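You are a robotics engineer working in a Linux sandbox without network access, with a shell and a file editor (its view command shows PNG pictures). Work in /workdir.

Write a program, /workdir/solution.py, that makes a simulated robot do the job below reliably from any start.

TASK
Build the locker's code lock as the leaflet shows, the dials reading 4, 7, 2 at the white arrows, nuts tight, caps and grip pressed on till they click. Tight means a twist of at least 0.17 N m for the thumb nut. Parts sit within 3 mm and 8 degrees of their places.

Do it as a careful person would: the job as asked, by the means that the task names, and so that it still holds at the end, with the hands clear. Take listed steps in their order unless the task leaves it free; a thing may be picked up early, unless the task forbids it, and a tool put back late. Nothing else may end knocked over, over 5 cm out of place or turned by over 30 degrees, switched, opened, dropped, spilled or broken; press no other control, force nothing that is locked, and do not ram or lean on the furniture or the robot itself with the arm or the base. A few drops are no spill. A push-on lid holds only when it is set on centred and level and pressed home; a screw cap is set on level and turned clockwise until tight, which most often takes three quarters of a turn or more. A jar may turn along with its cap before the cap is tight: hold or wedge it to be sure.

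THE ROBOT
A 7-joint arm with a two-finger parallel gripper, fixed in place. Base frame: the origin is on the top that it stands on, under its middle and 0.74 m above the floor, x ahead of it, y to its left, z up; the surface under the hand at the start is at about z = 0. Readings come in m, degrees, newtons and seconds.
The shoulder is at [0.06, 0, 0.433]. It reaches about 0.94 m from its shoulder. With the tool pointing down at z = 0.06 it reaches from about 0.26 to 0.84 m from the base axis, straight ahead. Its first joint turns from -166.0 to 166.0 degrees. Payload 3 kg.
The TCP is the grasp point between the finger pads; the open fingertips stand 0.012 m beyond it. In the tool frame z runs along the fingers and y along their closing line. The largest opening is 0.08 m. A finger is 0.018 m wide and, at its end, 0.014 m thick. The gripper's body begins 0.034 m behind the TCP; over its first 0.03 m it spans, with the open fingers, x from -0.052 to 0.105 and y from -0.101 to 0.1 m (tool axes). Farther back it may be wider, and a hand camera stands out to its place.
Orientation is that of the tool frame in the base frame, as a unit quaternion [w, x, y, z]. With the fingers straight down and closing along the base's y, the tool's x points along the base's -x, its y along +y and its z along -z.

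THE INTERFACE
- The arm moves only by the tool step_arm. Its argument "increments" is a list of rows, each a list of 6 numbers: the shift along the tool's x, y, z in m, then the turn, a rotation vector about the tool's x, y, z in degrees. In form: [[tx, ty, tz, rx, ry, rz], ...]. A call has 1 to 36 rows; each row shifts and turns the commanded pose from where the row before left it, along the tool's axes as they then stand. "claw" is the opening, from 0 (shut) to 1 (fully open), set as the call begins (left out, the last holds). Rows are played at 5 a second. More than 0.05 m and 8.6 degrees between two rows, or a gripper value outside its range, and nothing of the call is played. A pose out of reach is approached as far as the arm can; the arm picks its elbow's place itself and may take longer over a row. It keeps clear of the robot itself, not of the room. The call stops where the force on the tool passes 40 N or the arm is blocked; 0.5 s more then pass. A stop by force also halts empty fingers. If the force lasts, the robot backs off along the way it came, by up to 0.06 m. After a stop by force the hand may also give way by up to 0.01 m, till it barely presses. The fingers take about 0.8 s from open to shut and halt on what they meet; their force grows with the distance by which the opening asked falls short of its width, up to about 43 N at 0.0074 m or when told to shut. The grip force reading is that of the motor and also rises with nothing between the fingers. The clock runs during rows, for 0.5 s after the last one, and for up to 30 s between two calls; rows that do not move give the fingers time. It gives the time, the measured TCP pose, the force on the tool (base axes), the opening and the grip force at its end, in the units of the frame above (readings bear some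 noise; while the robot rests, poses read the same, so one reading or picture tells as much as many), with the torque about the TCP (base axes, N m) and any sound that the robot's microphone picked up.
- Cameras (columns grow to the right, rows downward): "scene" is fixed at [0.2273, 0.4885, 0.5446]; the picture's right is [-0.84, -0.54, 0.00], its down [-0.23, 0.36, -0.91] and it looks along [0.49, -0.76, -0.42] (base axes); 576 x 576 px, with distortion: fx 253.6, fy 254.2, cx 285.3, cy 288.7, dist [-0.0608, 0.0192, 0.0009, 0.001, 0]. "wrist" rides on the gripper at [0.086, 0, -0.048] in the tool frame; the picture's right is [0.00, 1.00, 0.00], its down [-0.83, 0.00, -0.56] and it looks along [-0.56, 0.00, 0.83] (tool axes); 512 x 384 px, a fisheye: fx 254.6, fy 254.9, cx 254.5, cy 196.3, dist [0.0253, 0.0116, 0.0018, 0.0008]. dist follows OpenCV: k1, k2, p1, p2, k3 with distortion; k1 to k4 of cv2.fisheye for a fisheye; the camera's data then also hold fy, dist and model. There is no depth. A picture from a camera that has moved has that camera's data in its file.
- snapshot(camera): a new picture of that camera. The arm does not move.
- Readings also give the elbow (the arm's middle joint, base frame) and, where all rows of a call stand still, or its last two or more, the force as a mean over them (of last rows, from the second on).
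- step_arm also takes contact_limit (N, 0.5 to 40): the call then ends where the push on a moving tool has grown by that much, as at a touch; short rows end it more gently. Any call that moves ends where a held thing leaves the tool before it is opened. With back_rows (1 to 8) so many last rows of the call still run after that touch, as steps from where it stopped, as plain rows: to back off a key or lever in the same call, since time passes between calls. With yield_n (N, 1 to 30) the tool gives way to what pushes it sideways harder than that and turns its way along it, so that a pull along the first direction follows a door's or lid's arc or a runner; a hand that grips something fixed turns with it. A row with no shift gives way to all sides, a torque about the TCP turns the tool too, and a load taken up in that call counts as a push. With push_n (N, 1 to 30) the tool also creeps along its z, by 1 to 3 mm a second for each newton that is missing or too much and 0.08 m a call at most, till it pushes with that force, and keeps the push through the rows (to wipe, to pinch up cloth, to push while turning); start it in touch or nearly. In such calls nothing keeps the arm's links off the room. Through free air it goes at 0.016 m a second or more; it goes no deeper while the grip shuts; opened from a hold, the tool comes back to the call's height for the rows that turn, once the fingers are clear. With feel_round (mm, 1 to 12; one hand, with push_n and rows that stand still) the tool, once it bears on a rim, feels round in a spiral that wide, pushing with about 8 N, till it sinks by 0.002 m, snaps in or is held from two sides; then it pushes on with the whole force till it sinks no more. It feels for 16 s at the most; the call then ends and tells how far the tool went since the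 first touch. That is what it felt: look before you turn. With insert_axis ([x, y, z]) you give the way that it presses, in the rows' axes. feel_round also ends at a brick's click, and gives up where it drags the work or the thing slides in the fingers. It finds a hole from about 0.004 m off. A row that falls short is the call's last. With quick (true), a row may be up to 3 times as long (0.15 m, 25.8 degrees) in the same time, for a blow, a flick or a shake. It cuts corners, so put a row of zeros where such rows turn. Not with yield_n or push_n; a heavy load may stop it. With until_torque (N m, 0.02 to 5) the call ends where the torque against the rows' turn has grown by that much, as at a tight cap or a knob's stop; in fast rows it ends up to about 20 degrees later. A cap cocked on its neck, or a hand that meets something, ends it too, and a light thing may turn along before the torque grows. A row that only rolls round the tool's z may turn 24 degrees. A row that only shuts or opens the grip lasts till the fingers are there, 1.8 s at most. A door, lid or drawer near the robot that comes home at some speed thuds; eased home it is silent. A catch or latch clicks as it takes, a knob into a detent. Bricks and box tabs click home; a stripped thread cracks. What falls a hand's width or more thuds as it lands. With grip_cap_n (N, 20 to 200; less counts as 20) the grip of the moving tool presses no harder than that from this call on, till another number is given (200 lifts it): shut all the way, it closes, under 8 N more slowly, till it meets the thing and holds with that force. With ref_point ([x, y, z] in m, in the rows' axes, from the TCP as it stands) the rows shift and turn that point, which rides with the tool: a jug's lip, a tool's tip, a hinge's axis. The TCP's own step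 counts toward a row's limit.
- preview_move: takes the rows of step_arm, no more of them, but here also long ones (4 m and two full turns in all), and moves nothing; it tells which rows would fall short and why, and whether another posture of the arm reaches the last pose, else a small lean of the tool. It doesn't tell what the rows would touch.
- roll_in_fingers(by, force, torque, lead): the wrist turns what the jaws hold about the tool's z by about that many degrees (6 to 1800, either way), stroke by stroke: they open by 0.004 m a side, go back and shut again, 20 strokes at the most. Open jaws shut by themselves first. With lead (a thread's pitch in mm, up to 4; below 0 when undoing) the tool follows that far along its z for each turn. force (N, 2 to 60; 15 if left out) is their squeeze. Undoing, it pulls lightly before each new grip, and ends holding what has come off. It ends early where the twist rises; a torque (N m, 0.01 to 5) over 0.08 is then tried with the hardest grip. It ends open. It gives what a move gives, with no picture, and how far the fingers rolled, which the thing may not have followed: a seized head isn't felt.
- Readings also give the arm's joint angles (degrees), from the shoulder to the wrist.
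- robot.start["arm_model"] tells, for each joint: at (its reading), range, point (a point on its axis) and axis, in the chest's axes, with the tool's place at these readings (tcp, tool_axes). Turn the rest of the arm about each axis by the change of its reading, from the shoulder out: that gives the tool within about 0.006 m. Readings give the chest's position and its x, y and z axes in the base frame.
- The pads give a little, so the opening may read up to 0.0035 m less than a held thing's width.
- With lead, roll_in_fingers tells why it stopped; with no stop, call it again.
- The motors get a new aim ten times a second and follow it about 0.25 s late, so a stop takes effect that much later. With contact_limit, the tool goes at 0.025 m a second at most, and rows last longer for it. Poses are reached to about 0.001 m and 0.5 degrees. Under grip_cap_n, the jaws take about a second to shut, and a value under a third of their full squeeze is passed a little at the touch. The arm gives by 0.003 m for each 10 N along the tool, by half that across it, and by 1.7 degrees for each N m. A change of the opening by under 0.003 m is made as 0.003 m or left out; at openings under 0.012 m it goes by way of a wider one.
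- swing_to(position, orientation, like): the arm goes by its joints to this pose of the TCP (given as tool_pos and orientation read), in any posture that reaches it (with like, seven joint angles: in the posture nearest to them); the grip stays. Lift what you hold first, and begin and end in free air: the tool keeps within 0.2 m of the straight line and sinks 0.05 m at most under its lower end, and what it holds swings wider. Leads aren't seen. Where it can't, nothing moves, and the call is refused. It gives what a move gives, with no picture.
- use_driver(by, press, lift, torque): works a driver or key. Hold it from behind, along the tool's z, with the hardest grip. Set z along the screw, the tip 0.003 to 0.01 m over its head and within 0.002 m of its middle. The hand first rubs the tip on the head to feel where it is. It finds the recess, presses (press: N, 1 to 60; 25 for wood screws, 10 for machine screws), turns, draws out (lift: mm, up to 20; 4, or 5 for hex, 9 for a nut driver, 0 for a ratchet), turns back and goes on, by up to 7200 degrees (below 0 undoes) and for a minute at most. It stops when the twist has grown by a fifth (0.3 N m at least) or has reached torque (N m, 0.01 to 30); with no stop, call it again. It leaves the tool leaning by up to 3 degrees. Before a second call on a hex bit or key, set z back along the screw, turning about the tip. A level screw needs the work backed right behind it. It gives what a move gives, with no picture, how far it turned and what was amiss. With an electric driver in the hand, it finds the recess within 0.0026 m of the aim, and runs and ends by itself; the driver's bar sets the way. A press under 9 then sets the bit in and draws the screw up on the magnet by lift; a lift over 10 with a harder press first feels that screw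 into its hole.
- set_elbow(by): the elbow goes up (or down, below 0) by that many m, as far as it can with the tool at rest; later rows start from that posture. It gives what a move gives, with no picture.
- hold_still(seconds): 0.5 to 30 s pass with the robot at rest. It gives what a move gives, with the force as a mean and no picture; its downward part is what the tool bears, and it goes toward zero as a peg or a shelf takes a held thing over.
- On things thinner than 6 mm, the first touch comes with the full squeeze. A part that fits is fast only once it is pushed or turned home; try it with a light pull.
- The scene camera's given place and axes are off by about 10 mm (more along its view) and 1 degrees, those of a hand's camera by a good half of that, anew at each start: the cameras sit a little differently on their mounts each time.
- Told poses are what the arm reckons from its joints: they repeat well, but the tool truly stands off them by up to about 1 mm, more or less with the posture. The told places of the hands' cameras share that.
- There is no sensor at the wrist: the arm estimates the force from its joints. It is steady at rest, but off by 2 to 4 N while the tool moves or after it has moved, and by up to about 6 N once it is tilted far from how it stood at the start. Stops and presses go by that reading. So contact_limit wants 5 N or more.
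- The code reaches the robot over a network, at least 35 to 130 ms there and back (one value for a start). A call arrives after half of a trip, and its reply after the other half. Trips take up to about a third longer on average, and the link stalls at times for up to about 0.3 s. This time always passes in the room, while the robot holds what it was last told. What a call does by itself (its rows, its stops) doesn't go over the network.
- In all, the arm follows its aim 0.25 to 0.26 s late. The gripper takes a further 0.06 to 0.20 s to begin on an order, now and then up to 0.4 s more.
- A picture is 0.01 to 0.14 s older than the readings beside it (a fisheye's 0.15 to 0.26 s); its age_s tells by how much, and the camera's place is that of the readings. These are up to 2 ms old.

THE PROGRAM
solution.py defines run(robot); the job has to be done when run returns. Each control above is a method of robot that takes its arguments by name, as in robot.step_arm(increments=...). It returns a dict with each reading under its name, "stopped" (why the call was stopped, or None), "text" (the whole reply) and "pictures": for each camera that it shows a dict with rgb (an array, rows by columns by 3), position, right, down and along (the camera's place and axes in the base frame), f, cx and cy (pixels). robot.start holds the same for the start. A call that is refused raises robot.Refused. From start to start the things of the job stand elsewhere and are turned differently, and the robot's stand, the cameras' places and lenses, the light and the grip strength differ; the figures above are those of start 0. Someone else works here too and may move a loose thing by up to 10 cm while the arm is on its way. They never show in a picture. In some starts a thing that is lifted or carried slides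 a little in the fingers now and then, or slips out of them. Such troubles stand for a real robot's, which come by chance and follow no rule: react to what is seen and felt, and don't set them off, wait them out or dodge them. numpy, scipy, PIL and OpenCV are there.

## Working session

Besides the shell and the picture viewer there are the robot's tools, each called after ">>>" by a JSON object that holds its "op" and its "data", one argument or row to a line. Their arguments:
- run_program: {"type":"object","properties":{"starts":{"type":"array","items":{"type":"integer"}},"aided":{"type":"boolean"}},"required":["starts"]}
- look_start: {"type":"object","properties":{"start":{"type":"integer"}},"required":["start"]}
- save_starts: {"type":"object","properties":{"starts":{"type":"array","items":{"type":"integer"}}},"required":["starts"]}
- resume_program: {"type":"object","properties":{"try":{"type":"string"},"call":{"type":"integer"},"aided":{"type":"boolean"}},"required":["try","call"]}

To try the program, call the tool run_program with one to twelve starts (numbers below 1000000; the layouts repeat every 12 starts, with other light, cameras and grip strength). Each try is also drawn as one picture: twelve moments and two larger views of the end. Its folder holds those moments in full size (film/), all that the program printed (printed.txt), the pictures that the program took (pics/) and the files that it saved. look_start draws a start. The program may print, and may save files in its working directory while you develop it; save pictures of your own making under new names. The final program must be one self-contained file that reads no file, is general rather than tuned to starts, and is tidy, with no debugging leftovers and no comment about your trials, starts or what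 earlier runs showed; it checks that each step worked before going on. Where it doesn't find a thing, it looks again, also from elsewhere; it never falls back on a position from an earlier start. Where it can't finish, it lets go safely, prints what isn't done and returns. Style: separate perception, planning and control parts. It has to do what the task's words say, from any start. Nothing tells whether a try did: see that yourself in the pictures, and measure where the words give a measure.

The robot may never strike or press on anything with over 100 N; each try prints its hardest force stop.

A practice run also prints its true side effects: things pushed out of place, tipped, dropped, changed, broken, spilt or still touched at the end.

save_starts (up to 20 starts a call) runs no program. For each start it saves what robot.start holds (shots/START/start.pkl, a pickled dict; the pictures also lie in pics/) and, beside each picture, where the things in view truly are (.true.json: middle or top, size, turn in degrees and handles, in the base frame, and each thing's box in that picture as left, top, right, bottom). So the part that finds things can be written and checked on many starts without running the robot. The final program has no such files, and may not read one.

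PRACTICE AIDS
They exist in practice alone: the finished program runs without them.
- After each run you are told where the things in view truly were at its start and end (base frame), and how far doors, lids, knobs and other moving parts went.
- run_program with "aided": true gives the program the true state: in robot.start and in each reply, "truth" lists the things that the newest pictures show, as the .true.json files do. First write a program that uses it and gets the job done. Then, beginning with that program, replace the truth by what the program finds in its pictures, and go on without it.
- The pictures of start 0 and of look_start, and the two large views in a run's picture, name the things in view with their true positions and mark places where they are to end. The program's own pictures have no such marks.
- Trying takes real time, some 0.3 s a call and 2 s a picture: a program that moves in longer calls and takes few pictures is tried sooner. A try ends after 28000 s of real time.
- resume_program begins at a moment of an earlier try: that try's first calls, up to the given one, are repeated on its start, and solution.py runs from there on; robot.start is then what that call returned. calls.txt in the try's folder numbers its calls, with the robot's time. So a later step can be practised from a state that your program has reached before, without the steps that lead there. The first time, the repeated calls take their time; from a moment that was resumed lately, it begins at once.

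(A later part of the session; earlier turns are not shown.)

```bash
cd /workdir && cat src/a_geometry.py src/b_models.py
```

```text
"""Builds the locker's code lock as its leaflet shows.

Lengths are in mm and angles in degrees; a pose is a 4 x 4 matrix. The door's frame has its
origin under the door's middle, on the work board, x along the row of dials and -y towards
the bolt's tongue. A part's frame has its origin in the middle of its underside.
"""
import contextlib
import copy
import functools
import itertools

import cv2
import numpy as np
from scipy.spatial.transform import Rotation

CODE = (4, 7, 2)


class Setback(Exception):
    """Something did not go as planned."""


class DoorMoved(Setback):
    """The door is not where it was last seen."""


# ============================================================================ geometry

inverse = np.linalg.inv
length = np.linalg.norm


def shift(x=0.0, y=0.0, z=0.0):
    pose = np.eye(4)
    pose[:3, 3] = x, y, z
    return pose


def turn(x=0.0, y=0.0, z=0.0):
    pose = np.eye(4)
    pose[:3, :3] = cv2.Rodrigues(np.radians([x, y, z]).astype(float))[0]
    return pose


def twist(values):
    """The pose for a shift followed by a rotation vector."""
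    return shift(*values[:3]) @ turn(*values[3:])


def untwist(pose):
    return np.r_[pose[:3, 3], Rotation.from_matrix(pose[:3, :3]).as_rotvec(degrees=True)]


def carry(pose, points):
    return np.asarray(points, float) @ pose[:3, :3].T + pose[:3, 3]


def wrap(angle, period=360.0):
    return (angle + period / 2) % period - period / 2


def yaw_of(pose):
    return np.degrees(np.arctan2(pose[1, 0], pose[0, 0]))


def tilt_of(pose):
    return np.degrees(np.arccos(np.clip(pose[2, 2], -1, 1)))


def levelled(pose):
    return shift(*pose[:3, 3]) @ turn(z=yaw_of(pose))


def at_height(pose, height):
    return shift(z=height - pose[2, 3]) @ pose


def circle(radius, z=0.0, count=24, start=0.0, end=360.0):
    angles = np.radians(start + (end - start) * (np.arange(count) + 0.5) / count)
    return np.c_[radius * np.cos(angles), radius * np.sin(angles), np.full(count, z)]


def grid(x0, x1, y0, y1, step, z=0.0):
    return np.array([(x, y, z) for x in np.arange(x0, x1 + 1e-6, step) for y in np.arange(y0, y1 + 1e-6, step)])


def rectangle(x0, x1, y0, y1):
    return [(x0, y0), (x1, y0), (x1, y1), (x0, y1), (x0, y0)]


def best_first(rated):
    """The items of pairs of merit and item, by falling merit, without those of endless demerit."""
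    return [item for merit, item in sorted(rated, key=lambda pair: -pair[0]) if np.isfinite(merit)]


class Shape:
    """A rigid thing: the edges that show in pictures, and the solids that hide and hit."""

    def __init__(self, spacing=1.2):
        self.spacing = spacing
        self.points = np.zeros((0, 3))
        self.tangents = np.zeros((0, 3))
        self.faces = np.zeros((0, 2, 3))
        self.sharp = np.zeros(0, bool)
        self.blocks = []
        self.barrels = []

    def _add(self, points, tangents, one_face, other_face, sharp):
        faces = np.stack([np.broadcast_to(face, points.shape) for face in (one_face, other_face)], 1)
        self.points = np.vstack([self.points, points])
        self.tangents = np.vstack([self.tangents, np.broadcast_to(tangents, points.shape)])
        self.faces = np.vstack([self.faces, faces])
        self.sharp = np.r_[self.sharp, [sharp] * len(points)]

    def _between(self, start, end):
        start, end = np.array(start, float), np.array(end, float)
        span = length(end - start)
        count = max(1, round(span / self.spacing))
        margin = min(0.8 / span, 0.3)
        along = margin + (1 - 2 * margin) * (np.arange(count)[:, None] + 0.5) / count
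        return start + (end - start) * along, (end - start) / span

    def line(self, corners, face):
        """Edges in a face whose outward normal is given."""
        for start, end in zip(corners[:-1], corners[1:]):
            self._add(*self._between(start, end), face, face, True)
        return self

    def outline(self, corners, z, bottom=None, sharp=True):
        """The edges of a level face, anticlockwise, and the foot of the walls under it."""
        for start, end in zip(corners[:-1], corners[1:]):
            points, tangent = self._between((*start, z), (*end, z))
            wall = (tangent[1], -tangent[0], 0)
            self._add(points, tangent, wall, (0, 0, 1), sharp)
            if bottom is not None:
                self._add(points + (0, 0, bottom - z), tangent, wall, (0, 0, -1), False)
        return self

    def ring(self, radius, z, at=(0, 0), slopes=((0, 1), (0, 1)), sharp=True, arc=(0, 360)):
        """A circular edge; slopes are the normals (outward, upward) of its two faces."""
        count = max(12, round(np.radians(arc[1] - arc[0]) * radius / self.spacing))
        outward = circle(1, 0, count, *arc)
        faces = [outward * out + (0, 0, up) for out, up in slopes]
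        self._add(outward * radius + (*at, z), np.cross((0, 0, 1), outward), *faces, sharp)
        return self

    def barrel(self, radius, bottom, top, chamfer=0.0, at=(0, 0), arc=(0, 360)):
        """An upright cylinder with a chamfered top."""
        self.barrels.append((*at, radius, bottom, top - chamfer))
        self.ring(radius, bottom, at, ((1, 0), (0, -1)), False, arc)
        if chamfer:
            self.ring(radius, top - chamfer, at, ((1, 0), (1, 1)), False, arc)
            return self.ring(radius - chamfer, top, at, ((1, 1), (0, 1)), False, arc)
        return self.ring(radius, top, at, ((1, 0), (0, 1)), True, arc)

    def button(self, radius, height, chamfer):
        """An upright cylinder that is chamfered at both ends."""
        self.barrels.append((0, 0, radius, chamfer, height - chamfer))
        for z, up in ((0, -1), (height, 1)):
            self.ring(radius, z - up * chamfer, slopes=((1, 0), (1, up)), sharp=False)
            self.ring(radius - chamfer, z, slopes=((1, up), (0, up)), sharp=False)
        return self

    def disc(self, radius, bottom, top, face_radius):
        """An upright cylinder whose upper face stands out clearly from its side."""
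        self.barrels.append((0, 0, radius, bottom, top - 0.5))
        self.ring(radius, bottom, slopes=((1, 0), (0, -1)), sharp=False)
        return self.ring(face_radius, top, slopes=((1, 0), (0, 1)))

    def block(self, x0, x1, y0, y1, z0, z1):
        self.blocks.append((np.array([x0, y0, z0], float), np.array([x1, y1, z1], float)))
        return self

    def edges(self, eye):
        """Points and directions of the edges that show from the eye."""
        facing = np.einsum('nfk,nk->nf', self.faces, eye - self.points) > 0
        shown = np.where(self.sharp, facing.any(1), facing[:, 0] != facing[:, 1])
        points, tangents = [self.points[shown]], [self.tangents[shown]]
        for x, y, radius, bottom, top in self.barrels:
            distance = np.hypot(eye[0] - x, eye[1] - y)
            if distance < 2 * radius:
                continue
            for side in (-1, 1):
                angle = np.arctan2(eye[1] - y, eye[0] - x) + side * np.arccos(radius / distance)
                foot = x + radius * np.cos(angle), y + radius * np.sin(angle)
                line, tangent = self._between((*foot, bottom), (*foot, top))
                points.append(line)
                tangents.append(np.broadcast_to(tangent, line.shape))
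        points, tangents = np.vstack(points), np.vstack(tangents)
        seen = ~self.hides(eye, points, -0.3)
        return points[seen], tangents[seen]

    def hides(self, eye, points, grow):
        """Which points lie behind the solids, grown by a margin, as seen from the eye."""
        rays = eye - points
        rays = np.where(np.abs(rays) < 1e-9, 1e-9, rays)
        hidden = np.zeros(len(points), bool)
        for low, high in self.blocks:
            one, other = (low - grow - points) / rays, (high + grow - points) / rays
            enter, leave = np.minimum(one, other).max(1), np.maximum(one, other).min(1)
            hidden |= np.maximum(enter, 0) < np.minimum(leave, 1)
        for x, y, radius, bottom, top in self.barrels:
            offsets = points[:, :2] - (x, y)
            a = (rays[:, :2] ** 2).sum(1)
            b = (offsets * rays[:, :2]).sum(1)
            root = np.sqrt(np.maximum(b * b - a * ((offsets ** 2).sum(1) - (radius + grow) ** 2), 0))
            one, other = (bottom - grow - points[:, 2]) / rays[:, 2], (top + grow - points[:, 2]) / rays[:, 2]
            enter = np.maximum((-b - root) / a, np.minimum(one, other))
            leave = np.minimum((-b + root) / a, np.maximum(one, other))
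            hidden |= np.maximum(enter, 0) < np.minimum(leave, 1)
        return hidden

    def distance(self, points):
        """How far each point lies outside the solids (below zero: inside)."""
        nearest = np.full(len(points), np.inf)
        beyond = [np.maximum(low - points, points - high) for low, high in self.blocks]
        for x, y, radius, bottom, top in self.barrels:
            beyond.append(np.c_[np.hypot(points[:, 0] - x, points[:, 1] - y) - radius,
                                np.maximum(bottom - points[:, 2], points[:, 2] - top)])
        for gaps in beyond:
            nearest = np.minimum(nearest, length(np.maximum(gaps, 0), axis=1) + np.minimum(gaps.max(1), 0))
        return nearest

    def tops(self, spacing):
        """Points along the upper edges of the solids, and more thinly over their upper faces."""
        def steps(low, high, step):
            return np.linspace(low, high, 1 + int(np.ceil((high - low) / step)))

        points = [circle(radius * share, top, max(8, int(6 * radius * share / spacing))) + (x, y, 0)
                  for x, y, radius, _, top in self.barrels for share in (1.0, 0.5)]
        for (x0, y0, _), (x1, y1, top) in self.blocks:
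            for xs, ys in ((steps(x0, x1, spacing), (y0, y1)), ((x0, x1), steps(y0, y1, spacing)),
                           (steps(x0, x1, 3 * spacing), steps(y0, y1, 3 * spacing))):
                points.append(list(itertools.product(xs, ys, [top])))
        return np.vstack(points)

    def corners(self):
        return np.array([corner for low, high in self.blocks for corner in itertools.product(*zip(low, high))])


# ============================================================================ the things

CASE_FLOOR, CASE_TOP, COVER_TOP, STUD_TOP, HUB_TOP, PIN_TOP = 17.0, 29.5, 37.5, 49.0, 50.0, 60.0
PINS = [(-50.0, 2.0), (0.0, 2.0), (50.0, 2.0)]
STUDS = [(-96.0, -7.0), (96.0, -7.0)]
POST = (25.0, 8.7)
POST_TOP, POST_SHOULDER = 33.0, 22.5
BOARD, BOARD_TOP = (-420.0, 420.0, -135.0, 195.0), 12.0
WHOLE_BOARD = np.array(BOARD) + (-20, 20, -20, 20)
GROUND = Shape(4.0).outline(rectangle(*BOARD), 0, -BOARD_TOP).block(*BOARD, -BOARD_TOP, 0)
GROUND.block(-2000, 2000, -2000, 2000, -100, -BOARD_TOP)
FINGER_TIP, FINGER_HALF_WIDTH, FULL_OPENING = 12.0, 9.0, 80.0


def door_shape():
    shape = Shape(3.0).block(-129, 129, -74, 74, 0, 13.5)
    shape.outline(rectangle(-129.8, 129.8, -74.7, 74.7), 12.6, bottom=0, sharp=False)
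    shape.outline(rectangle(-45, 45, 41, 59), 14.3)
    shape.outline([(-13, -37), (-13, -34), (-84, -34), (-84, 20), (84, 20), (84, -34), (13, -34),
                   (13, -37), (108, -37), (108, 23), (-108, 23), (-108, -37), (-13, -37)], CASE_TOP)
    shape.line([(x, y, CASE_FLOOR) for x, y in rectangle(-84, 84, -34, 20)[1:]], (0, 0, 1))
    shape.block(-108, 108, -37, 23, 13.5, CASE_FLOOR)
    for wall in ((-108, -13, -37, -34), (13, 108, -37, -34), (-108, 108, 20, 23),
                 (-108, -84, -37, 23), (84, 108, -37, 23)):
        shape.block(*wall, CASE_FLOOR, CASE_TOP)
    for pin in PINS:
        shape.barrel(3, CASE_FLOOR, PIN_TOP, 1, pin)
    for stud in STUDS:
        shape.barrel(3, CASE_TOP, STUD_TOP, 1, stud)
    return shape


def bolt_shape():
    shape = Shape(1.6).block(-66, 66, 3.7, 13.7, 0, 9).block(-12, 12, -24, 3.7, 0, 9)
    shape.outline([(-12, 3.7), (-12, -24), (12, -24), (12, 3.7), (66, 3.7), (66, 13.7), (-66, 13.7),
                   (-66, 3.7), (-12, 3.7)], 9, bottom=0)
    for x, _ in PINS:
        shape.block(x - 3, x + 3, 13.7, 23.6, 0, 7)
        shape.outline([(x + 3, 14.5), (x + 3, 23.6), (x - 3, 23.6), (x - 3, 14.5)], 7)
    return shape.barrel(5, 9, POST_SHOULDER, 0, POST).barrel(3.5, POST_SHOULDER, POST_TOP, 1, POST)


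def wheel_shape():
    shape = Shape().barrel(17, 0, 7, arc=(-75, 255)).barrel(7, 7, 33, 0.8).ring(3.25, 33)
    shape.outline([(-4.1, -16.5), (-4.1, -10), (4.1, -10), (4.1, -16.5)], 7)
    return shape.block(-1.2, 1.2, -9.1, 9.1, 7, 31)


def cover_shape():
    shape = Shape(2.2).block(-108, 108, -29, 29, 0, 8)
    shape.outline(rectangle(-108, 108, -29, 29), 8, bottom=0).outline(rectangle(19, 31, -26, -11), 8)
    for x, _ in PINS:
        shape.ring(10, 8, (x, 10))
        shape.outline([(x - 4.8, -23.2), (x + 4.8, -23.2), (x, -11.8), (x - 4.8, -23.2)], 8)
    for x, _ in STUDS:
        shape.ring(3.4, 8, (x, 1))
    return shape


def dial_shape():
    shape = Shape().disc(21, 0.4, 11.8, 20.8)
    for digit in range(10):
        slot = carry(turn(z=36 * digit), [(x, y, 11.8) for x, y in ((-1.6, -7.3), (-1.6, -9.9), (1.6, -9.9), (1.6, -7.3))])
        shape.line(slot, (0, 0, 1))
    return shape


def batten_shape(places, height):
    shape = Shape()
    for x in places:
        shape.block(x - 6.5, x + 6.5, -35, 37, 0, height)
    return shape


def finger_shape(opening):
    """The fingers in the tool's frame, with the edges of the pads that face the camera."""
    shape = Shape()
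    for side in (-1, 1):
        inner, back, outer = (side * (opening / 2 + depth) for depth in (0.0, 9.3, 14.3))
        shape.line([(9, inner, 9.4), (9, outer, 9.4), (9, outer, -6)], (1, 0, 0))
        shape.line([(9, back, 8), (9, back, -6)], (1, 0, 0))
        for near, far, top, bottom in ((0, 14, -8.5, 9.1), (9, 20, -16, -8), (12, 26, -36, -16)):
            shape.block(-9, 8.8, *sorted((side * (opening / 2 + near), side * (opening / 2 + far))), top, bottom)
    return shape


def hand_shape(opening):
    """The room that the hand takes up, in the tool's frame."""
    shape = Shape()
    for side in (-1, 1):
        for near, far, top, bottom in ((0, 14.5, -6, FINGER_TIP), (3, 21, -14, -6), (8, 29, -34, -14)):
            shape.block(-FINGER_HALF_WIDTH, FINGER_HALF_WIDTH,
                        *sorted((side * (opening / 2 + near), side * (opening / 2 + far))), top, bottom)
    shape.block(-20, 20, -95, 95, -42, -34).block(-24, 24, -101, 101, -60, -42).block(-32, 32, -103, 103, -100, -60)
    shape.block(-53, -30, -20, 20, -88, -45).block(72, 112, -15, 15, -85, -38).block(30, 80, -8, 8, -112, -65)
    return shape.barrel(55, -260, -100)


class Kind:
    """One kind of thing.

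    It is found by its level face at the height face, lying at one of the heights rests, when
    the share least of its edges shows and its lightness, redness and blueness lie within tints.
    The jaws close across width, on one of the places grasp_at, with their tips at the height
    tips and the hand at one of the headings and leans. A part without headings is round; it
    stands proud of its seat till it is made fast. A small part lies on its side with the tilt
    lying and is then taken at the height waist of its axis. A long one may fall with one of the
    rolls and is then taken by one of the pinches: a width, a place and the axis along which the
    jaws close. Either rocks upright from the tilt poise.
    """

    def __init__(self, name, shape, face, least=0.5, tints=(), rests=(0.0,), width=0.0, tips=0.0,
                 grasp_at=((0, 0),), headings=(), leans=(0,), proud=0.0, lying=90.0, waist=None,
                 rolls=(), pinches=(), poise=4.0):
        self.name, self.shape, self.face, self.least, self.tints, self.rests = name, shape, face, least, tints, rests
        self.width, self.tips, self.grasp_at, self.headings, self.leans = width, tips, grasp_at, headings, leans
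        self.proud, self.lying, self.waist, self.poise = proud, lying, waist or face / 2, poise
        self.rolls, self.pinches = rolls, pinches
        self.round = not headings
        self.lowest_tips = min(tips, 2.5) if self.round else tips
        self.tops = shape.tops(4.0)
        self.foot = self.tops * (1, 1, 0)
        self.hull = np.vstack([self.tops, self.foot])
        self.height = self.tops[:, 2].max()
        self.radius = length(self.tops[:, :2], axis=1).max()
        self.long = self.radius > 50
        cells = grid(-self.radius, self.radius, -self.radius, self.radius, 6.0 if self.long else 2.0, face)
        self.swatch = cells[shape.distance(cells - (0, 0, face - 3.5)) < -2]
        cells = np.vstack([self.swatch * (1, 1, 0) + (0, 0, z) for z in np.arange(3.5, self.height, 4.0)])
        self.core = cells[shape.distance(cells) < -2]


DOOR = Kind('door', door_shape(), face=13.5)
COVER = Kind('cover', cover_shape(), face=8, least=0.7, tints=((0, 1.1), (0.7, 1.15), (0.85, 1.5)), rests=(8.0, 0.0),
             width=58, tips=0.8, grasp_at=((0, 0), (-20, 0), (20, 0)), headings=(0, 180), leans=(0, 8, 16),
             rolls=range(-30, 31, 10), pinches=[(58, (x, 0, 4), 1) for x in range(-75, 76, 25)])
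BOLT = Kind('bolt', bolt_shape(), face=9, least=0.58, tints=((0.3, 2.4), (0.5, 1.15), (0.9, 1.8)), rests=(6.0, 0.0),
            width=10, tips=13.7, grasp_at=(POST,), headings=range(0, 360, 15), leans=(0, 8, 16),
            rolls=range(-160, 181, 20), poise=50,
            pinches=[(10, (*POST, 18), 0), (10, (*POST, 18), 1), (24, (0, -12, 4.5), 0), (10, (-25, 8.7, 4.5), 1)])
DIAL = Kind('dial', dial_shape(), face=11.8, least=0.55, tints=((0.7, 2.0), (0.86, 1.06), (1.0, 1.3)),
            width=42, tips=1.5, headings=range(0, 360, 6), poise=55)
WHEEL = Kind('wheel', wheel_shape(), face=7, least=0.52, tints=((0.25, 1.5), (0.85, 1.6), (0.0, 0.92)),
             width=14, tips=16, headings=(75, 90, 105, 255, 270, 285), lying=111, waist=24, poise=48)
NUT = Kind('thumb nut', Shape().disc(12, 1, 13, 11.2).ring(3.15, 13), face=13, least=0.52,
           tints=((0.4, 2.4), (0.5, 1.15), (0.9, 1.8)), width=24, tips=1.5, proud=7.2, poise=45)
CAP = Kind('cap', Shape().button(10.05, 12.8, 1.3), face=12.8, least=0.7,
           tints=((0, 0.85), (0.88, 1.12), (0.98, 1.3)), width=20, tips=2.0, proud=2.0, poise=40)
GRIP = Kind('grip', Shape().button(7.8, 17.0, 1.3), face=17.0, least=0.72,
            tints=((0.3, 1.3), (1.15, 9.0), (0.92, 1.4)), width=16, tips=9.7, proud=2.0, poise=26)
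KINDS = (COVER, BOLT, WHEEL, DIAL, NUT, CAP, GRIP)
# The mark on one end of a part: rings that cross it, their percentage on it, its contrast, and the end (1 is the top).
MARKS = {DIAL: ((13, 15.5, 18), 12, 0.83, 1), NUT: ((3.6, 7.5), 25, 0.66, -1),
         CAP: ((1, 5.2), 25, 0.7, -1), GRIP: ((1, 5.2), 25, 0.7, -1)}
BATTENS = {BOLT: Kind('battens', batten_shape((-55, 0, 55), 6), face=6),
           COVER: Kind('battens', batten_shape((-75, 75), 8), face=8)}


def grounded(kind, pose, height):
    """The pose raised or lowered till the part's lowest point is at the height."""
    return shift(z=height - carry(pose, kind.hull)[:, 2].min()) @ pose


def flipped(kind, pose):
    """The pose in which a part takes up the same room the other way up."""
    return pose @ shift(z=kind.face) @ turn(y=180)


class Part:
    """A thing of a kind and its pose in the base frame."""

    def __init__(self, kind, pose):
        self.kind, self.pose = kind, pose

    @property
    def place(self):
        return self.pose[:3, 3]

    @property
    def middle(self):
        return carry(self.pose, (0, 0, self.kind.height / 2))

    @property
    def tops(self):
        """Points on the part that the hand may meet from above."""
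        return carry(self.pose, self.kind.tops if tilt_of(self.pose) < 45 else self.kind.hull)

    def overlaps(self, other):
        """Whether the two things take up the same ground."""
        for one, two in ((self, other), (other, self)):
            points = carry(inverse(one.pose) @ two.pose, two.kind.swatch) * (1, 1, 0) + (0, 0, 3)
            if (one.kind.shape.distance(points) < -1).mean() > 0.1:
                return True
        return False


class Step:
    """A step of the leaflet: a part of a kind goes to its seat on the door, entering at a height."""

    def __init__(self, name, kind, seat, entry):
        self.name, self.kind, self.seat = name, kind, seat
        self.rise = entry - seat[2, 3]

    def fulfilled(self, error):
        """Whether a part that is shifted and turned from its seat by so much sits in its place."""
        return length(error[:2]) < 2.8 and error[2] < (3.0 if self.kind is GRIP else 1.5) and abs(error[5]) < 6

    def askew(self, error):
        """Whether a part with that error is seated, but should be set straighter for the steps to come."""
        if length(error[:3]) > 3.5 or abs(error[5]) > 15:
            return False
        if self.kind is BOLT:
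            return error[1] + 0.9 * abs(error[5]) > 2.2
        return self.kind in (WHEEL, DIAL) and abs(error[5]) > 3.5


BOLT_SEAT = shift(0, -35, CASE_FLOOR)
SIDES = ('left', 'middle', 'right')
STEPS = [
    Step('the bolt', BOLT, BOLT_SEAT, CASE_TOP),
    *(Step(f'the {side} wheel', WHEEL, shift(*pin, CASE_FLOOR), PIN_TOP) for side, pin in zip(SIDES, PINS)),
    Step('the cover', COVER, shift(0, -8, CASE_TOP), HUB_TOP),
    *(Step(f'the {side} nut', NUT, shift(*stud, COVER_TOP), STUD_TOP) for side, stud in zip(SIDES[::2], STUDS)),
    *(Step(f'the {side} dial', DIAL, shift(*pin, COVER_TOP) @ turn(z=-36 * digit), HUB_TOP)
      for side, pin, digit in zip(SIDES, PINS, CODE)),
    *(Step(f'the {side} cap', CAP, shift(*pin, HUB_TOP + 0.5), PIN_TOP) for side, pin in zip(SIDES, PINS)),
    Step('the grip', GRIP, BOLT_SEAT @ shift(*POST, POST_SHOULDER + 0.5), CASE_FLOOR + POST_TOP),
]
```

```bash
cd /workdir && sed -n 1,330p src/c_perception.py
```

```text
# ============================================================================ perception

class Picture:
    """A picture, its lens, and the pose of its camera in the base frame."""

    def __init__(self, data, opening=None):
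        self.data = data
        self.opening = opening
        self.told = shift(*(1000 * np.array(data['position'])))
        self.told[:3, :3] = Rotation.from_matrix(np.c_[data['right'], data['down'], data['along']]).as_matrix()
        self.pose = self.told
        self.tool = None
        self.image = cv2.GaussianBlur(np.float32(data['rgb']), (0, 0), 0.7)
        steps = length(self.image[:, 1:] - self.image[:, :-1], axis=2)
        self.grain = max(float(np.median(steps)), 1.0)
        self.open = np.ones(self.image.shape[:2], np.uint8)
        self.crisp_only = False

    def without_edges_of(self, things):
        """A copy in which searches see neither soft shades nor the edges of the things, each a shape and its pose."""
        picture = copy.copy(self)
        picture.open, picture.crisp_only = self.open.copy(), True
        for shape, pose in things:
            points, tangents = shape.edges(carry(inverse(pose), self.eye))
            ends = np.stack([self.pixels(carry(pose, points + side * shape.spacing * tangents)) for side in (-0.5, 0.5)], 1)
            cv2.polylines(picture.open, np.int32(ends.round()), False, 0, 3)
        return picture

    def project(self, points):
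        """Pixels of points that are given in the camera's frame."""
        data, k = self.data, self.data['dist']
        x, y, z = np.moveaxis(points, -1, 0)
        if data['model'] == 'fisheye':
            across = np.maximum(np.hypot(x, y), 1e-9)
            angle = np.arctan2(across, z)
            scale = angle * np.polyval([*k[::-1], 1], angle ** 2) / across
            u, v = x * scale, y * scale
        else:
            x, y = x / np.maximum(z, 1e-3), y / np.maximum(z, 1e-3)
            r2 = np.minimum(x * x + y * y, 9)
            scale = np.polyval([k[4], k[1], k[0], 1], r2)
            u = x * scale + 2 * k[2] * x * y + k[3] * (r2 + 2 * x * x)
            v = y * scale + 2 * k[3] * x * y + k[2] * (r2 + 2 * y * y)
        return np.stack([data['f'] * u + data['cx'], data['fy'] * v + data['cy']], -1)

    def pixels(self, points):
        """Pixels of points that are given in the base frame."""
        return self.project(carry(inverse(self.pose), points))

    def covers(self, pixels):
        rows, columns = self.image.shape[:2]
        u, v = np.moveaxis(pixels, -1, 0)
        inside = (u > 3) & (u < columns - 4) & (v > 3) & (v < rows - 4)
        if self.data['model'] == 'fisheye':
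            inside &= (np.hypot(u - columns / 2, v - rows / 2) < 0.54 * columns) & (v < 0.93 * rows)
        return inside

    def sample(self, pixels):
        pixels = np.clip(pixels, -9, 9999).astype(np.float32)
        return cv2.remap(self.image, pixels[..., 0], pixels[..., 1], cv2.INTER_CUBIC, borderMode=cv2.BORDER_REPLICATE)

    def shows(self, points):
        """Which points of the base frame lie in the picture, clear of the fingers."""
        shown = self.covers(self.pixels(points))
        if self.tool is not None:
            in_tool = inverse(self.tool)
            shown &= ~finger_shape(self.opening).hides(carry(in_tool, self.eye), carry(in_tool, points), 1.5)
        return shown

    def colours(self, points):
        """The colours at those points of the base frame that show."""
        points = points[self.shows(points)]
        return self.sample(self.pixels(points)[None])[0] if len(points) else np.zeros((0, 3))

    def plan(self, frame, box, step):
        """The picture laid onto a box in the frame's x, y plane, and where that is valid."""
        x, y = np.meshgrid(np.arange(box[0], box[1], step), np.arange(box[2], box[3], step))
        points = carry(frame, np.stack([x, y, np.zeros_like(x)], -1))
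        pixels = np.float32(self.pixels(points))
        valid = cv2.remap(self.open, pixels[..., 0], pixels[..., 1], cv2.INTER_NEAREST) > 0
        return self.sample(pixels), valid & self.shows(points.reshape(-1, 3)).reshape(x.shape)

    def edge_directions(self, image):
        """For each pixel of the image or a plan of it, a vector at twice the angle across its edge, as long as that is clear."""
        dx, dy = (cv2.Sobel(image, -1, *order, scale=1 / 8) for order in ((1, 0), (0, 1)))
        steepness = np.sqrt((dx * dx + dy * dy).sum(2)) + 1e-3
        ridge = np.maximum(steepness - cv2.GaussianBlur(steepness, (0, 0), 2), 0) if self.crisp_only else steepness
        weight = (ridge / steepness) ** 2 / (ridge ** 2 + (2 * self.grain) ** 2)
        return np.dstack([(dx * dx - dy * dy).sum(2), 2 * (dx * dy).sum(2)]) * weight[..., None]

    def edge_near(self, pixels, normals, window):
        """How far along its normal the likeliest edge lies from each pixel, and how clear it is."""
        offsets = np.arange(-window - 0.75, window + 0.76, 0.25)
        probes = pixels[:, None] + offsets[None, :, None] * normals[:, None]
        sideways = np.c_[-normals[:, 1], normals[:, 0]][:, None]
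        profile = sum(self.sample(probes + side * sideways) for side in (-1, 0, 1)) / 3
        slope = length(profile[:, 4:] - profile[:, :-4], axis=2)
        offsets = offsets[3:-3]
        before, middle, after = slope[:, :-2], slope[:, 1:-1], slope[:, 2:]
        merit = np.where((middle >= before) & (middle > after), np.sqrt(middle), 0) * np.exp(-(offsets / window) ** 2)
        best = np.arange(len(pixels)), merit.argmax(1)
        bend = np.minimum(before[best] - 2 * middle[best] + after[best], -1e-6)
        offset = offsets[best[1]] + 0.25 * np.clip(0.5 * (before[best] - after[best]) / bend, -1, 1)
        clarity = np.clip((middle[best] / self.grain - 1.2) / 3, 0, 1)
        return offset, np.where(merit[best] > 0, clarity, 0)

    @property
    def eye(self):
        return self.pose[:3, 3]


class Sighting:
    """A shape in a picture; placing gives its pose in the camera's frame for the unknowns."""

    def __init__(self, picture, shape, placing, screens=()):
        self.picture, self.shape, self.placing = picture, shape, placing
        self.screens = [(other, inverse(pose) @ picture.pose) for other, pose in screens]

    def match(self, unknowns, window):
        """Pairs the shape's visible edge points with the edges in the picture."""
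        pose = self.placing(unknowns)
        points, tangents = self.shape.edges(inverse(pose)[:3, 3])
        in_camera = carry(pose, points)
        pixels = self.picture.project(in_camera)
        along = self.picture.project(carry(pose, points + 0.1 * tangents)) - pixels
        seen = self.picture.covers(pixels) & (length(along, axis=1) > 0.01)
        for other, camera in self.screens:
            seen &= ~other.hides(camera[:3, 3], carry(camera, in_camera), 0.6)
        self.points = points[seen]
        self.normals = np.c_[-along[seen, 1], along[seen, 0]] / length(along[seen], axis=1)[:, None]
        offsets, self.clarity = np.zeros((2, 0))
        if seen.any():
            offsets, self.clarity = self.picture.edge_near(pixels[seen], self.normals, window)
        self.found = pixels[seen] + offsets[:, None] * self.normals

    def misses(self, unknowns):
        pixels = self.picture.project(carry(self.placing(unknowns), self.points))
        return ((pixels - self.found) * self.normals).sum(1)

    def quality(self, unknowns):
        """The share of the visible edges that the picture bears out."""
        self.match(unknowns, 2.0)
        return float((self.clarity * np.exp(-self.misses(unknowns) ** 2 / 1.2)).sum() / max(len(self.points), 25))


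def align(sightings, spreads, windows):
    """The unknowns, expected near zero within their spreads, that lay the shapes on their edges."""
    spreads = np.array(spreads, float)
    unknowns = np.zeros(len(spreads))
    for window in windows:
        for sighting in sightings:
            sighting.match(unknowns, window)

        def misses(values):
            return np.concatenate([sighting.misses(values) for sighting in sightings])

        now = misses(unknowns)
        slopes = np.stack([(misses(unknowns + nudge) - now) * 1e3 for nudge in np.eye(len(spreads)) * 1e-3], 1)
        trust = np.concatenate([sighting.clarity for sighting in sightings])
        step = np.zeros(len(spreads))
        for _ in range(8):
            weights = trust / (1 + ((now + slopes @ step) / max(0.45, window / 4)) ** 2)
            step = np.linalg.solve(slopes.T @ (slopes * weights[:, None]) + np.diag(spreads ** -2),
                                   -slopes.T @ (weights * now) - unknowns / spreads ** 2)
        unknowns = unknowns + step
    return unknowns


def finger_screen(picture):
    return [(finger_shape(picture.opening), picture.tool)]


def refine(pictures, shape, pose, spreads, windows=(4, 3, 2, 1.5, 1.5), screens=(), pivot=None):
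    """A shape's pose fitted to wrist pictures, and the fit's quality; spreads go with the axes of the pivot's frame."""
    pivot = pose if pivot is None else pivot
    in_pivot = inverse(pivot) @ pose
    sightings = [Sighting(picture, shape, lambda values, seen=inverse(picture.pose) @ pivot: seen @ twist(values) @ in_pivot,
                          finger_screen(picture) + list(screens)) for picture in pictures]
    unknowns = align(sightings, spreads, windows)
    return pivot @ twist(unknowns) @ in_pivot, np.mean([sighting.quality(unknowns) for sighting in sightings])


def correlate(image, kernel):
    return cv2.filter2D(image, -1, np.float32(kernel), borderType=cv2.BORDER_CONSTANT)


def peaks(scores, count, spacing, least):
    """Rows and columns of the highest scores that stand apart."""
    scores = scores.copy()
    for _ in range(count):
        row, column = np.unravel_index(scores.argmax(), scores.shape)
        if scores[row, column] < least:
            return
        yield row, column
        cv2.circle(scores, (int(column), int(row)), int(spacing), -1.0, -1)


def search_outlines(picture, outlines, frame, box, step, count):
    """Where in the frame's plane flat outlines match the picture's edges.

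    An outline is a pose, which is returned shifted to each place found, with points and tangents in the plane.
    """
    reach = int(max(length(points[:, :2], axis=1).max() for _, points, _ in outlines) / step) + 2
    image, valid = picture.plan(frame, np.array(box) + reach * step * np.array([-1, 1, -1, 1]), step)
    fields = np.moveaxis(picture.edge_directions(cv2.GaussianBlur(image, (0, 0), 0.7)), -1, 0) * valid
    scores = []
    for _, points, tangents in outlines:
        cells = tuple(np.rint(points[:, 1::-1] / step).astype(int).T + reach)
        doubled = 2 * np.arctan2(tangents[:, 0], -tangents[:, 1])
        score = 0
        for field, weights in zip(fields, (np.cos(doubled), np.sin(doubled))):
            kernel = np.zeros((2 * reach + 1,) * 2)
            np.add.at(kernel, cells, weights / len(points))
            score = score + correlate(field, kernel)[reach:-reach, reach:-reach]
        scores.append(score)
    scores = np.array(scores)
    return [frame @ shift(box[0] + column * step, box[2] + row * step) @ outlines[scores[:, row, column].argmax()][0]
            for row, column in peaks(scores.max(0), count, 10 / step, 0.15)]


def unhidden(picture, points, screens):
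    """Which points show in the picture, clear of the fingers and the screens."""
    shown = picture.shows(points)
    for shape, pose in screens:
        shown &= ~shape.hides(carry(inverse(pose), picture.eye), carry(inverse(pose), points), 0.5)
    return shown


def bare_board(picture, board, screens):
    """Points of the work board that show in the picture."""
    points = carry(board, grid(BOARD[0] + 8, BOARD[1], BOARD[2] + 8, BOARD[3], 15))
    return points[unhidden(picture, points, screens)]


def in_view(picture, part, screens):
    """Whether the part shows nearly whole, and from near and high enough to be judged."""
    sight = picture.eye - part.place
    shown = unhidden(picture, carry(part.pose, part.kind.swatch), screens).mean()
    return length(sight) < 380 and sight[2] > 0.66 * length(sight) and shown > 0.85


def coloured_right(picture, part, ground):
    """Whether the part's face has its kind's colour, set against the board's points nearby."""
    apart = length(ground - part.place, axis=1)
    nearby = ground[np.argsort(np.where(apart > min(part.kind.radius, 40) + 8, apart, np.inf))[:80]]
    probes = part.kind.swatch if tilt_of(part.pose) < 15 else part.kind.core
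    face, board = picture.colours(carry(part.pose, probes)), picture.colours(nearby)
    if min(len(face), len(board)) < 10:
        return False
    red, green, blue = (np.median(face, 0) + 1) / (np.median(board, 0) + 1)
    tint = (red + green + blue) / 3, red / green, blue / green
    return all(low <= value <= high for value, (low, high) in zip(tint, part.kind.tints))


def shows_bore(picture, part):
    """Whether the middle of the part's face is much darker than the rest."""
    bore, face = (picture.sample(picture.pixels(carry(part.pose, circle(radius, part.kind.face)))[None])
                  for radius in (1.2, 7.5))
    return bore.mean() < 0.6 * np.median(face)


def looks_right(picture, part, ground):
    return coloured_right(picture, part, ground) and (part.kind is not NUT or shows_bore(picture, part))


def fit_part(picture, part, screens, spreads=(3, 3, 0.05, 0.01, 0.01)):
    """A part's pose fitted to the picture and the fit's quality; a doubtful fit is begun again nearby."""
    spreads = (*spreads, 3 if part.kind.long else 0.001)
    scale = picture.data['f'] / length(picture.eye - part.place)
    windows = (1.5 + 2.5 * scale, 1.5 + 1.5 * scale, 1.5 + 0.7 * scale, 1.5, 1.5)
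    pose, quality = refine([picture], part.kind.shape, part.pose, spreads, windows, screens)
    if 0.36 < quality < part.kind.least + 0.12:
        fits = [refine([picture], part.kind.shape, shift(*offset) @ pose, spreads, windows[2:], screens)
                for offset in circle(2.2, 0, 5)]
        return max((pose, quality), *fits, key=lambda fit: fit[1])
    return pose, quality


def fit_standing(picture, part, screens, board):
    """A part's pose and the fit's quality in a slanted picture, which tells its height; a long part may lie on battens or not."""
    poses = [part.pose] + [at_height(part.pose, board[2, 3] + rest) for rest in part.kind.rests if part.kind.long]
    return max((fit_part(picture, Part(part.kind, pose), screens, (0.25, 0.25, 2, 0.01, 0.01)) for pose in poses),
               key=lambda fit: fit[1])


def fit_bolt(picture, bolt, screens):
    """The pose of the bolt in the open case; where that is unclear, the pose given."""
    pose, quality = refine([picture], BOLT.shape, bolt, (1, 1, 0.05, 0.01, 0.01, 1), screens=screens)
    return pose if quality > BOLT.least else bolt


def fit_post(picture, bolt, screens):
    """The pose of the bolt under the cover, by the top of its post; where that is unclear, the pose given."""
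    post = Shape(0.6).barrel(3.5, POST_SHOULDER, POST_TOP, 1, POST)
    pose, quality = max((refine([picture], post, bolt @ shift(y=slide), (1, 1.5, 0.01, 0.001, 0.001, 0.001), screens=screens)
                         for slide in (-2, 0, 2)), key=lambda fit: fit[1])
    return pose if quality > 0.45 and length(pose[:3, 3] - bolt[:3, 3]) < 4 else bolt


def fit_held(picture, kind, held):
    """A part's pose in the tool's frame and the fit's quality. It may have sunk between the pads or, seldom, swung."""
    pads = picture.tool @ shift(z=6)
    gripped = inverse(pads) @ picture.tool @ held

    def best(depths, swings):
        spreads = (0.12, 0.15, 2 if any(depths) else 0.15, 0.1, 3 if any(swings) else 0.2, 0.001 if kind.round else 1)
        return max((refine([picture], kind.shape, pads @ shift(z=depth) @ turn(y=swing) @ gripped, spreads, pivot=pads)
                    for depth in depths for swing in swings), key=lambda fit: fit[1])

    pose, quality = best([0], [0])
    for swings, enough in (([0], 0.9), ([0, -10, 10], kind.least)):
        if quality < enough:
            pose, quality = max((pose, quality), best(range(0, 16, 3), swings), key=lambda fit: fit[1] + 0.08 * (fit[0] is pose))
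    return inverse(picture.tool) @ pose, quality


def guess_long(picture, kind, level, box, step=3.0):
    """Poses on a level at which the outline of a long part's face matches the picture, in any turn."""
    edges = (abs(kind.shape.points[:, 2] - kind.face) < 1) & (abs(kind.shape.tangents[:, 2]) < 0.1)
    poses = [turn(z=yaw) @ shift(z=-kind.face) for yaw in range(0, 360, 4)]
    outlines = [(pose, carry(pose, kind.shape.points[edges]), kind.shape.tangents[edges] @ pose[:3, :3].T) for pose in poses]
    return search_outlines(picture, outlines, level @ shift(z=kind.face), box, step, 4)


def guess_small(picture, kind, level, box, attitudes=(np.eye(4),)):
    """Poses on a level at which a small part matches the picture, sought tile by tile as it looks there."""
    def outline(pose, eye):
        points, tangents = kind.shape.edges(carry(inverse(pose), eye))
        starts, ends = (eye + (ray - eye) * (eye[2] / (eye[2] - ray[:, 2:]))
                        for ray in (carry(pose, points), carry(pose, points + 0.1 * tangents)))
```

```bash
cd /workdir && sed -n 331,640p src/c_perception.py
```

```text
        return pose, starts, ends - starts

    plane = level @ shift(z=kind.face)
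    tile = 0.3 * carry(inverse(plane), picture.eye)[2]
    poses = []
    for middle in grid(box[0] + tile / 2, box[1] + tile / 2, box[2] + tile / 2, box[3] + tile / 2, tile):
        eye = carry(inverse(plane), picture.eye) - middle
        if length(eye[:2]) < 1.3 * eye[2] and picture.shows(carry(plane, middle + circle(tile / 2, 0, 4))).any():
            poses += search_outlines(picture, [outline(shift(z=-kind.face) @ attitude, eye) for attitude in attitudes],
                                     plane @ shift(*middle), tile * np.array([-0.5, 0.5, -0.5, 0.5]), 1.2, 3)
    return poses


def spot_parts(picture, board, box, screens, known):
    """The parts that stand upright in a box of the board's frame; the known ones are tried first."""
    ground, found = bare_board(picture, board, screens), []

    def likely(part):
        x, y, _ = carry(inverse(board), part.place)
        return (box[0] < x < box[1] and box[2] < y < box[3] and in_view(picture, part, screens)
                and not any(map(part.overlaps, found)))

    for group in ((COVER, BOLT, WHEEL, DIAL), (NUT, CAP, GRIP)):
        guesses = [Part(kind, pose) for kind in group for rest in kind.rests
                   for pose in (guess_long if kind.long else guess_small)(picture, kind, board @ shift(z=rest), box)]
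        guesses = [part for part in guesses if likely(part) and coloured_right(picture, part, ground)]
        fits = [(part, *fit_part(picture, Part(DIAL, read_dial(picture, part)[0]) if part.kind is DIAL else part, screens))
                for part in (*known, *guesses) if part.kind in group]
        for guess, pose, quality in sorted(fits, key=lambda fit: -fit[2] - 0.05 * (fit[0] in known)):
            part = Part(guess.kind, pose)
            if quality > part.kind.least and (likely(part) or guess in known and not any(map(part.overlaps, found))):
                if guess in known and quality > 0.8 or looks_right(picture, part, ground):
                    found.append(part)
    return found


def fallen_attitudes(kind):
    """Poses on a level in which a small part may lie after a fall."""
    turns = [np.eye(4)] + [turn(z=yaw) @ turn(y=tilt) for tilt, step in ((35, 45), (70, 30), (kind.lying, 20))
                           for yaw in range(0, 360, step)]
    return [grounded(kind, pose @ shift(z=-kind.height / 2), 0) for pose in turns]


def edge_support(picture, field, shape, pose, offsets):
    """How well a picture's field of edge directions bears out a shape, for each offset from its pose."""
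    points, tangents = (values[::4] for values in shape.edges(carry(inverse(pose), picture.eye)))
    along = picture.pixels(carry(pose, points + 0.1 * tangents)) - picture.pixels(carry(pose, points))
    doubled = 2 * np.arctan2(along[:, 0], -along[:, 1])
    pixels = np.float32(picture.pixels(carry(pose, points) + offsets[:, None]))
    seen = cv2.remap(field, pixels[..., 0], pixels[..., 1], cv2.INTER_LINEAR)
    return (seen * np.c_[np.cos(doubled), np.sin(doubled)]).sum(2).mean(1)


def guess_tumbled(pictures, kind, board, box, screens):
    """Poses of a long part, rolled and tipped anyhow, that go with the edges which the screens don't explain.

    Each line of the right length in the first picture is tried as the part's spine, near and far.
    """
    first, *_ = pictures = [picture.without_edges_of([(GROUND, board), *screens]) for picture in pictures]
    fields = [cv2.GaussianBlur(picture.edge_directions(picture.image) * picture.open[..., None], (0, 0), 1.0)
              for picture in pictures]
    spine = kind.hull[abs(kind.hull[:, 0]) > 0.9 * kind.radius].mean(0)
    rated = []
    for seed in (pose for level in (5, 35) for pose in guess_long(first, kind, board @ shift(z=level), box, 2.0)):
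        place, along = carry(seed, spine), seed[:3, 0]
        sight = (first.eye - place) / (first.eye - place)[2]
        across = np.cross(along, sight) / length(np.cross(along, sight))
        offsets = np.array(list(itertools.product(range(-20, 21, 5), range(-12, 13, 4), (-2, 0, 2)))) @ [sight, along, across]
        for tip, yaw, roll in itertools.product(range(-24, 25, 8), (0, 180), kind.rolls):
            pose = shift(*place) @ turn(*across * tip) @ turn(z=yaw_of(seed) + yaw) @ turn(x=roll) @ shift(*-spine)
            support = sum(edge_support(*view, kind.shape, pose, offsets) for view in zip(pictures, fields))
            rated.append((support.max(), shift(*offsets[support.argmax()]) @ pose))
    return best_first(rated)[:40]


def fit_fallen(pictures, part, screens):
    """A part fitted to the pictures with all its freedom, and the fit's quality."""
    windows = (9, 7, 5, 4, 3, 2, 1.5) if part.kind.long else (5, 4, 3, 2, 1.5)
    pose, quality = refine(pictures, part.kind.shape, part.pose, (4, 4, 3, 10, 10, 10), windows, screens, shift(*part.middle))
    return Part(part.kind, pose), quality


def rests_on(part, solids, slack):
    """Whether the part touches one of the solids, each a shape and its pose, without sinking into them."""
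    def gaps(points):
        return np.min([shape.distance(carry(inverse(pose) @ part.pose, points)) for shape, pose in solids], 0)

    return gaps(part.kind.hull).min() < 3 + slack and (gaps(part.kind.core) < -slack).mean() < 0.2


def spot_fallen(pictures, kind, board, box, screens, others, hints):
    """A part of a kind that lies anyhow, on or beside the others, as hinted or in a box of the board's frame; or None."""
    first, attitudes = pictures[0], [] if kind.long else fallen_attitudes(kind)
    ground = bare_board(first, board, screens)
    solids = [(GROUND, board)] + [(other.kind.shape, other.pose) for other in others]

    def likely(part, slack):
        return (unhidden(first, carry(part.pose, kind.swatch), screens).mean() > 0.4
                and coloured_right(first, part, ground) and rests_on(part, solids, slack))

    def ranked(parts, slack):
        fits = [fit_fallen(pictures, part, screens) for part in parts if likely(part, 7)]
        return best_first((quality - kind.long * tilt_of(part.pose) / 1800, (part, quality))
                          for part, quality in fits if likely(part, slack))

    def along_sight(part):
        sight = first.eye - part.middle
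        return [Part(kind, shift(*sight * lift / sight[2]) @ part.pose) for lift in (-8, -4, 0, 4, 8)]

    def rocked(part):
        return [Part(kind, shift(*near.middle) @ turn(*rock) @ shift(*-near.middle) @ near.pose)
                for near in along_sight(part)[2::2] for rock in circle(25, 0, 6)]

    def turned(part):
        return [Part(kind, shift(*part.middle - Part(kind, pose).middle) @ pose) for pose in attitudes]

    if kind.long:
        poses = guess_tumbled(pictures, kind, board, box, screens)
    else:
        poses = [pose for level in np.arange(-BOARD_TOP, PIN_TOP + 1, 12)
                 for pose in guess_small(first, kind, board @ shift(z=level), box, attitudes)]
    fits = ranked([*hints, *(Part(kind, pose) for pose in poses)], 4)
    for stage in (((10, along_sight), (4, rocked)), ((1, turned),), ((3, along_sight),)):
        trials = [other for count, variants in stage for part, _ in fits[:count] for other in variants(part)]
        fits = ranked([part for part, _ in fits[:4]] + trials, 1.5)
    return fits[0][0] if fits and fits[0][1] > max(0.6, kind.least) else None


def upside_down(pictures, part):
    """Whether a dial's digits, a nut's countersink or the bore of a cap or the grip show at the wrong end."""
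    if part.kind not in MARKS:
        return False
    (radii, share, contrast, marked_end), doubt = MARKS[part.kind], 0.0
    for picture, (end, pose) in itertools.product(pictures, ((1, part.pose), (-1, flipped(part.kind, part.pose)))):
        sight = carry(inverse(pose), picture.eye) - (0, 0, part.kind.face)
        if sight[2] > 0.25 * length(sight):
            dark, light = np.percentile(face_rings(picture, Part(part.kind, pose), radii)[1].mean(2), (share, 75))
            doubt += end * marked_end * (dark / light - contrast)
    return doubt > 0


def stands_upright(picture, part, screens):
    """Whether a close look from above bears out that the part stands on its foot."""
    crisp = part.kind not in (CAP, GRIP) or fit_part(picture, part, screens)[1] > part.kind.least + 0.06
    return crisp and not upside_down([picture], part)


def spot_door(picture, box):
    """The likeliest pose of the door in a box of the base frame, by its teal plate, with a score."""
    step, reach = 4.0, 44
    image, valid = picture.plan(shift(z=28), box, step)
    red, green, blue = np.moveaxis(image, -1, 0)
    teal = np.float32(np.clip(((green + blue) / 2 - red) / (image.mean(2) + 10) * 4 - 0.4, 0, 1) * valid)
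    x, y = np.meshgrid(*[np.arange(-reach, reach + 1) * step] * 2)
    best = (-1.0, None)
    for yaw in range(0, 360, 5):
        u, v, _ = np.moveaxis(carry(turn(z=-yaw), np.stack([x, y, 0 * x], -1)), -1, 0)
        plate, around = (abs(u) < 130) & (abs(v) < 75), (abs(u) < 150) & (abs(v) < 95)
        grey = ((abs(u) < 108) & (abs(v + 7) < 30)) | ((abs(u) < 45) & (abs(v - 50) < 9))
        areas = plate & ~grey, grey, around & ~plate
        scores = correlate(teal, sum(weight * area / area.sum() for weight, area in zip((1, -0.4, -0.8), areas)))
        row, column = np.unravel_index(scores.argmax(), scores.shape)
        if scores[row, column] > best[0]:
            best = scores[row, column], shift(box[0] + column * step, box[2] + row * step, BOARD_TOP) @ turn(z=yaw)
    return best[1], float(best[0])


def calibrate(pictures, door, mount):
    """The door's pose and the camera's pose in the tool's frame, from views of door and fingers.

    The door is held at the height given until the fingers have been found.
    """
    def mount_at(values):
        return mount @ twist(values[:6])

    def door_at(values):
        return door @ twist([*values[6:9], 0, 0, values[9]])

    for windows, with_fingers, height_spread in (((14, 11, 9, 7, 5, 4, 3), False, 0.01), ((9, 7, 6, 5, 4, 3), True, 0.05),
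                                                 ((3, 2, 1.5, 1.5), True, 5)):
        doors, fingers = [], []
        for picture in pictures:
            picture.pose = picture.tool @ mount
            doors.append(Sighting(picture, DOOR.shape,
                                  lambda values, tool=picture.tool: inverse(tool @ mount_at(values)) @ door_at(values),
                                  finger_screen(picture)))
            fingers.append(Sighting(picture, finger_shape(picture.opening), lambda values: inverse(mount_at(values))))
        unknowns = align(doors + fingers * with_fingers, [5, 5, 5, 1, 1, 1, 10, 10, height_spread, 3], windows)
        quality = min(np.median([sighting.quality(unknowns) for sighting in group]) for group in (doors, fingers))
        door, mount = door_at(unknowns), mount_at(unknowns)
    return door, mount, quality


@functools.cache
def dial_face(step):
    """A drawing of the dial's digits, ink as one, as seen from above with y along the rows."""
    size = int(44 / step)
    face = np.zeros((size, size), np.float32)
    for digit in range(10):
        glyph = np.zeros((90, 80), np.uint8)
        cv2.putText(glyph, str(digit), (10, 75), cv2.FONT_HERSHEY_SIMPLEX, 2.6, 255, 9)
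        left, top, width, height = cv2.boundingRect(glyph)
        scale = 7.7 / height
        to_dial = turn(z=36 * digit) @ shift(y=-15.6) @ np.diag([scale * 0.92, -scale, 1, 1])
        to_face = shift(22 / step, 22 / step) @ np.diag([1 / step, 1 / step, 1, 1]) @ to_dial
        warp = (to_face @ shift(-left - width / 2, -top - height / 2))[:2, [0, 1, 3]]
        face += cv2.warpAffine(cv2.GaussianBlur(np.float32(glyph) / 255, (0, 0), 4), warp, (size, size))
    return face


def best_turn(seen, shown, model):
    """The turn that lays rings of a model on the rings seen, and by how much it beats any other."""
    seen = (seen - ((seen * shown).sum(1) / np.maximum(shown.sum(1), 1))[:, None]) * shown
    model = model - model.mean(1, keepdims=True)
    scores = np.fft.irfft(np.fft.rfft(seen) * np.conj(np.fft.rfft(model))).sum(0)
    scores /= length(seen) * length(model) * np.sqrt(shown.mean()) + 1e-6
    best = int(scores.argmax())
    return best, scores[best] - scores[abs(wrap(np.arange(360) - best)) > 25].max()


def face_rings(picture, part, radii, screens=()):
    """Rings of points on a part's face, a degree apart, their colours, and which of them show."""
    rings = np.stack([circle(radius, part.kind.face, 360) for radius in radii])
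    points = carry(part.pose, rings)
    shown = unhidden(picture, points.reshape(-1, 3), screens).reshape(rings.shape[:2])
    return rings, picture.sample(picture.pixels(points)), shown


def read_dial(picture, part):
    """The dial's pose turned to match its digits, and by how much that beats any other reading."""
    step = 0.25
    rings, colours, shown = face_rings(picture, part, np.arange(11.5, 20, 0.5))
    cells = np.float32((rings + 22) / step)
    model = cv2.remap(dial_face(step), cells[..., 0], cells[..., 1], cv2.INTER_LINEAR)
    light = colours.mean(2)
    nearby = cv2.blur(np.tile(light * shown, 3), (45, 99)) / (cv2.blur(np.tile(1.0 * shown, 3), (45, 99)) + 1e-6)
    yaw, margin = best_turn(1 - light / np.maximum(nearby[:, 360:720], 1), shown, model)
    return part.pose @ turn(z=yaw), margin


def find_notch(picture, part):
    """The wheel's pose turned to match its notch, and by how much that beats any other turn."""
    hub = Shape().barrel(8, 8, WHEEL.height), part.pose
    rings, colours, shown = face_rings(picture, part, np.arange(11.5, 15.6, 0.5), [hub])
    yellow = np.log(np.maximum(colours[..., :2].mean(2) - colours[..., 2], 0) + 0.15 * colours.mean())
    metal = 1.0 * ((abs(rings[..., 0]) > 4.1) | (rings[..., 1] > 0))
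    seen, model = (np.roll(ring, -3, 1) - np.roll(ring, 3, 1) for ring in (yellow, metal))
    yaw, margin = best_turn(seen, shown, model)
    return part.pose @ turn(z=yaw), margin


def orient(picture, part, screens):
    """The pose of a wheel or dial that is seen from above, with its turn, or None if that isn't sure."""
    read, least = (read_dial, 0.06) if part.kind is DIAL else (find_notch, 0.15)
    rough, _ = read(picture, part)
    pose, margin = read(picture, Part(part.kind, fit_part(picture, Part(part.kind, rough), screens)[0]))
    return pose if margin > least else None


def locate_door(picture, box, screens=()):
    """The door's pose in a wrist picture, sought in a box of the base frame, or None."""
    rough, _ = spot_door(picture, box)
    fits = [refine([picture], DOOR.shape, rough @ turn(z=yaw), (15, 15, 3, 0.5, 0.5, 4), (9, 7, 5, 4, 3, 2, 1.5),
                   [(shape, rough @ turn(z=yaw) @ seat) for shape, seat in screens]) for yaw in (0, 180)]
    pose, quality = max(fits, key=lambda fit: fit[1])
    return shift(*pose[:2, 3], BOARD_TOP) @ turn(z=yaw_of(pose)) if quality > 0.6 else None


class Eyes:
    """Takes pictures, and puts right what the robot tells of its hand camera's place."""

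    def __init__(self, robot):
        self.robot = robot
        self.mounts = []
        self.correction = np.eye(4)

    def overview(self):
        return Picture(self.robot.snapshot(camera='scene')['pictures']['scene'])

    def look(self, tool, opening):
        picture = Picture(self.robot.snapshot(camera='wrist')['pictures']['wrist'], opening)
        self.mounts.append(inverse(tool) @ picture.told)
        picture.tool = picture.told @ inverse(np.mean(self.mounts, 0))
        picture.pose = picture.told @ self.correction
        return picture

    def calibrate(self, pictures, door):
        """Finds the camera's true place from views of the door. Returns the door's pose, or None."""
        told = np.mean(self.mounts, 0)
        for picture in pictures:
            picture.tool = picture.told @ inverse(told)
        for lift in (0, 5, -5, 10, -10):
            pose, mount, quality = calibrate(pictures, shift(z=lift) @ door, told)
            if quality > 0.68:
                self.correction = inverse(told) @ mount
                return pose
        return None
```

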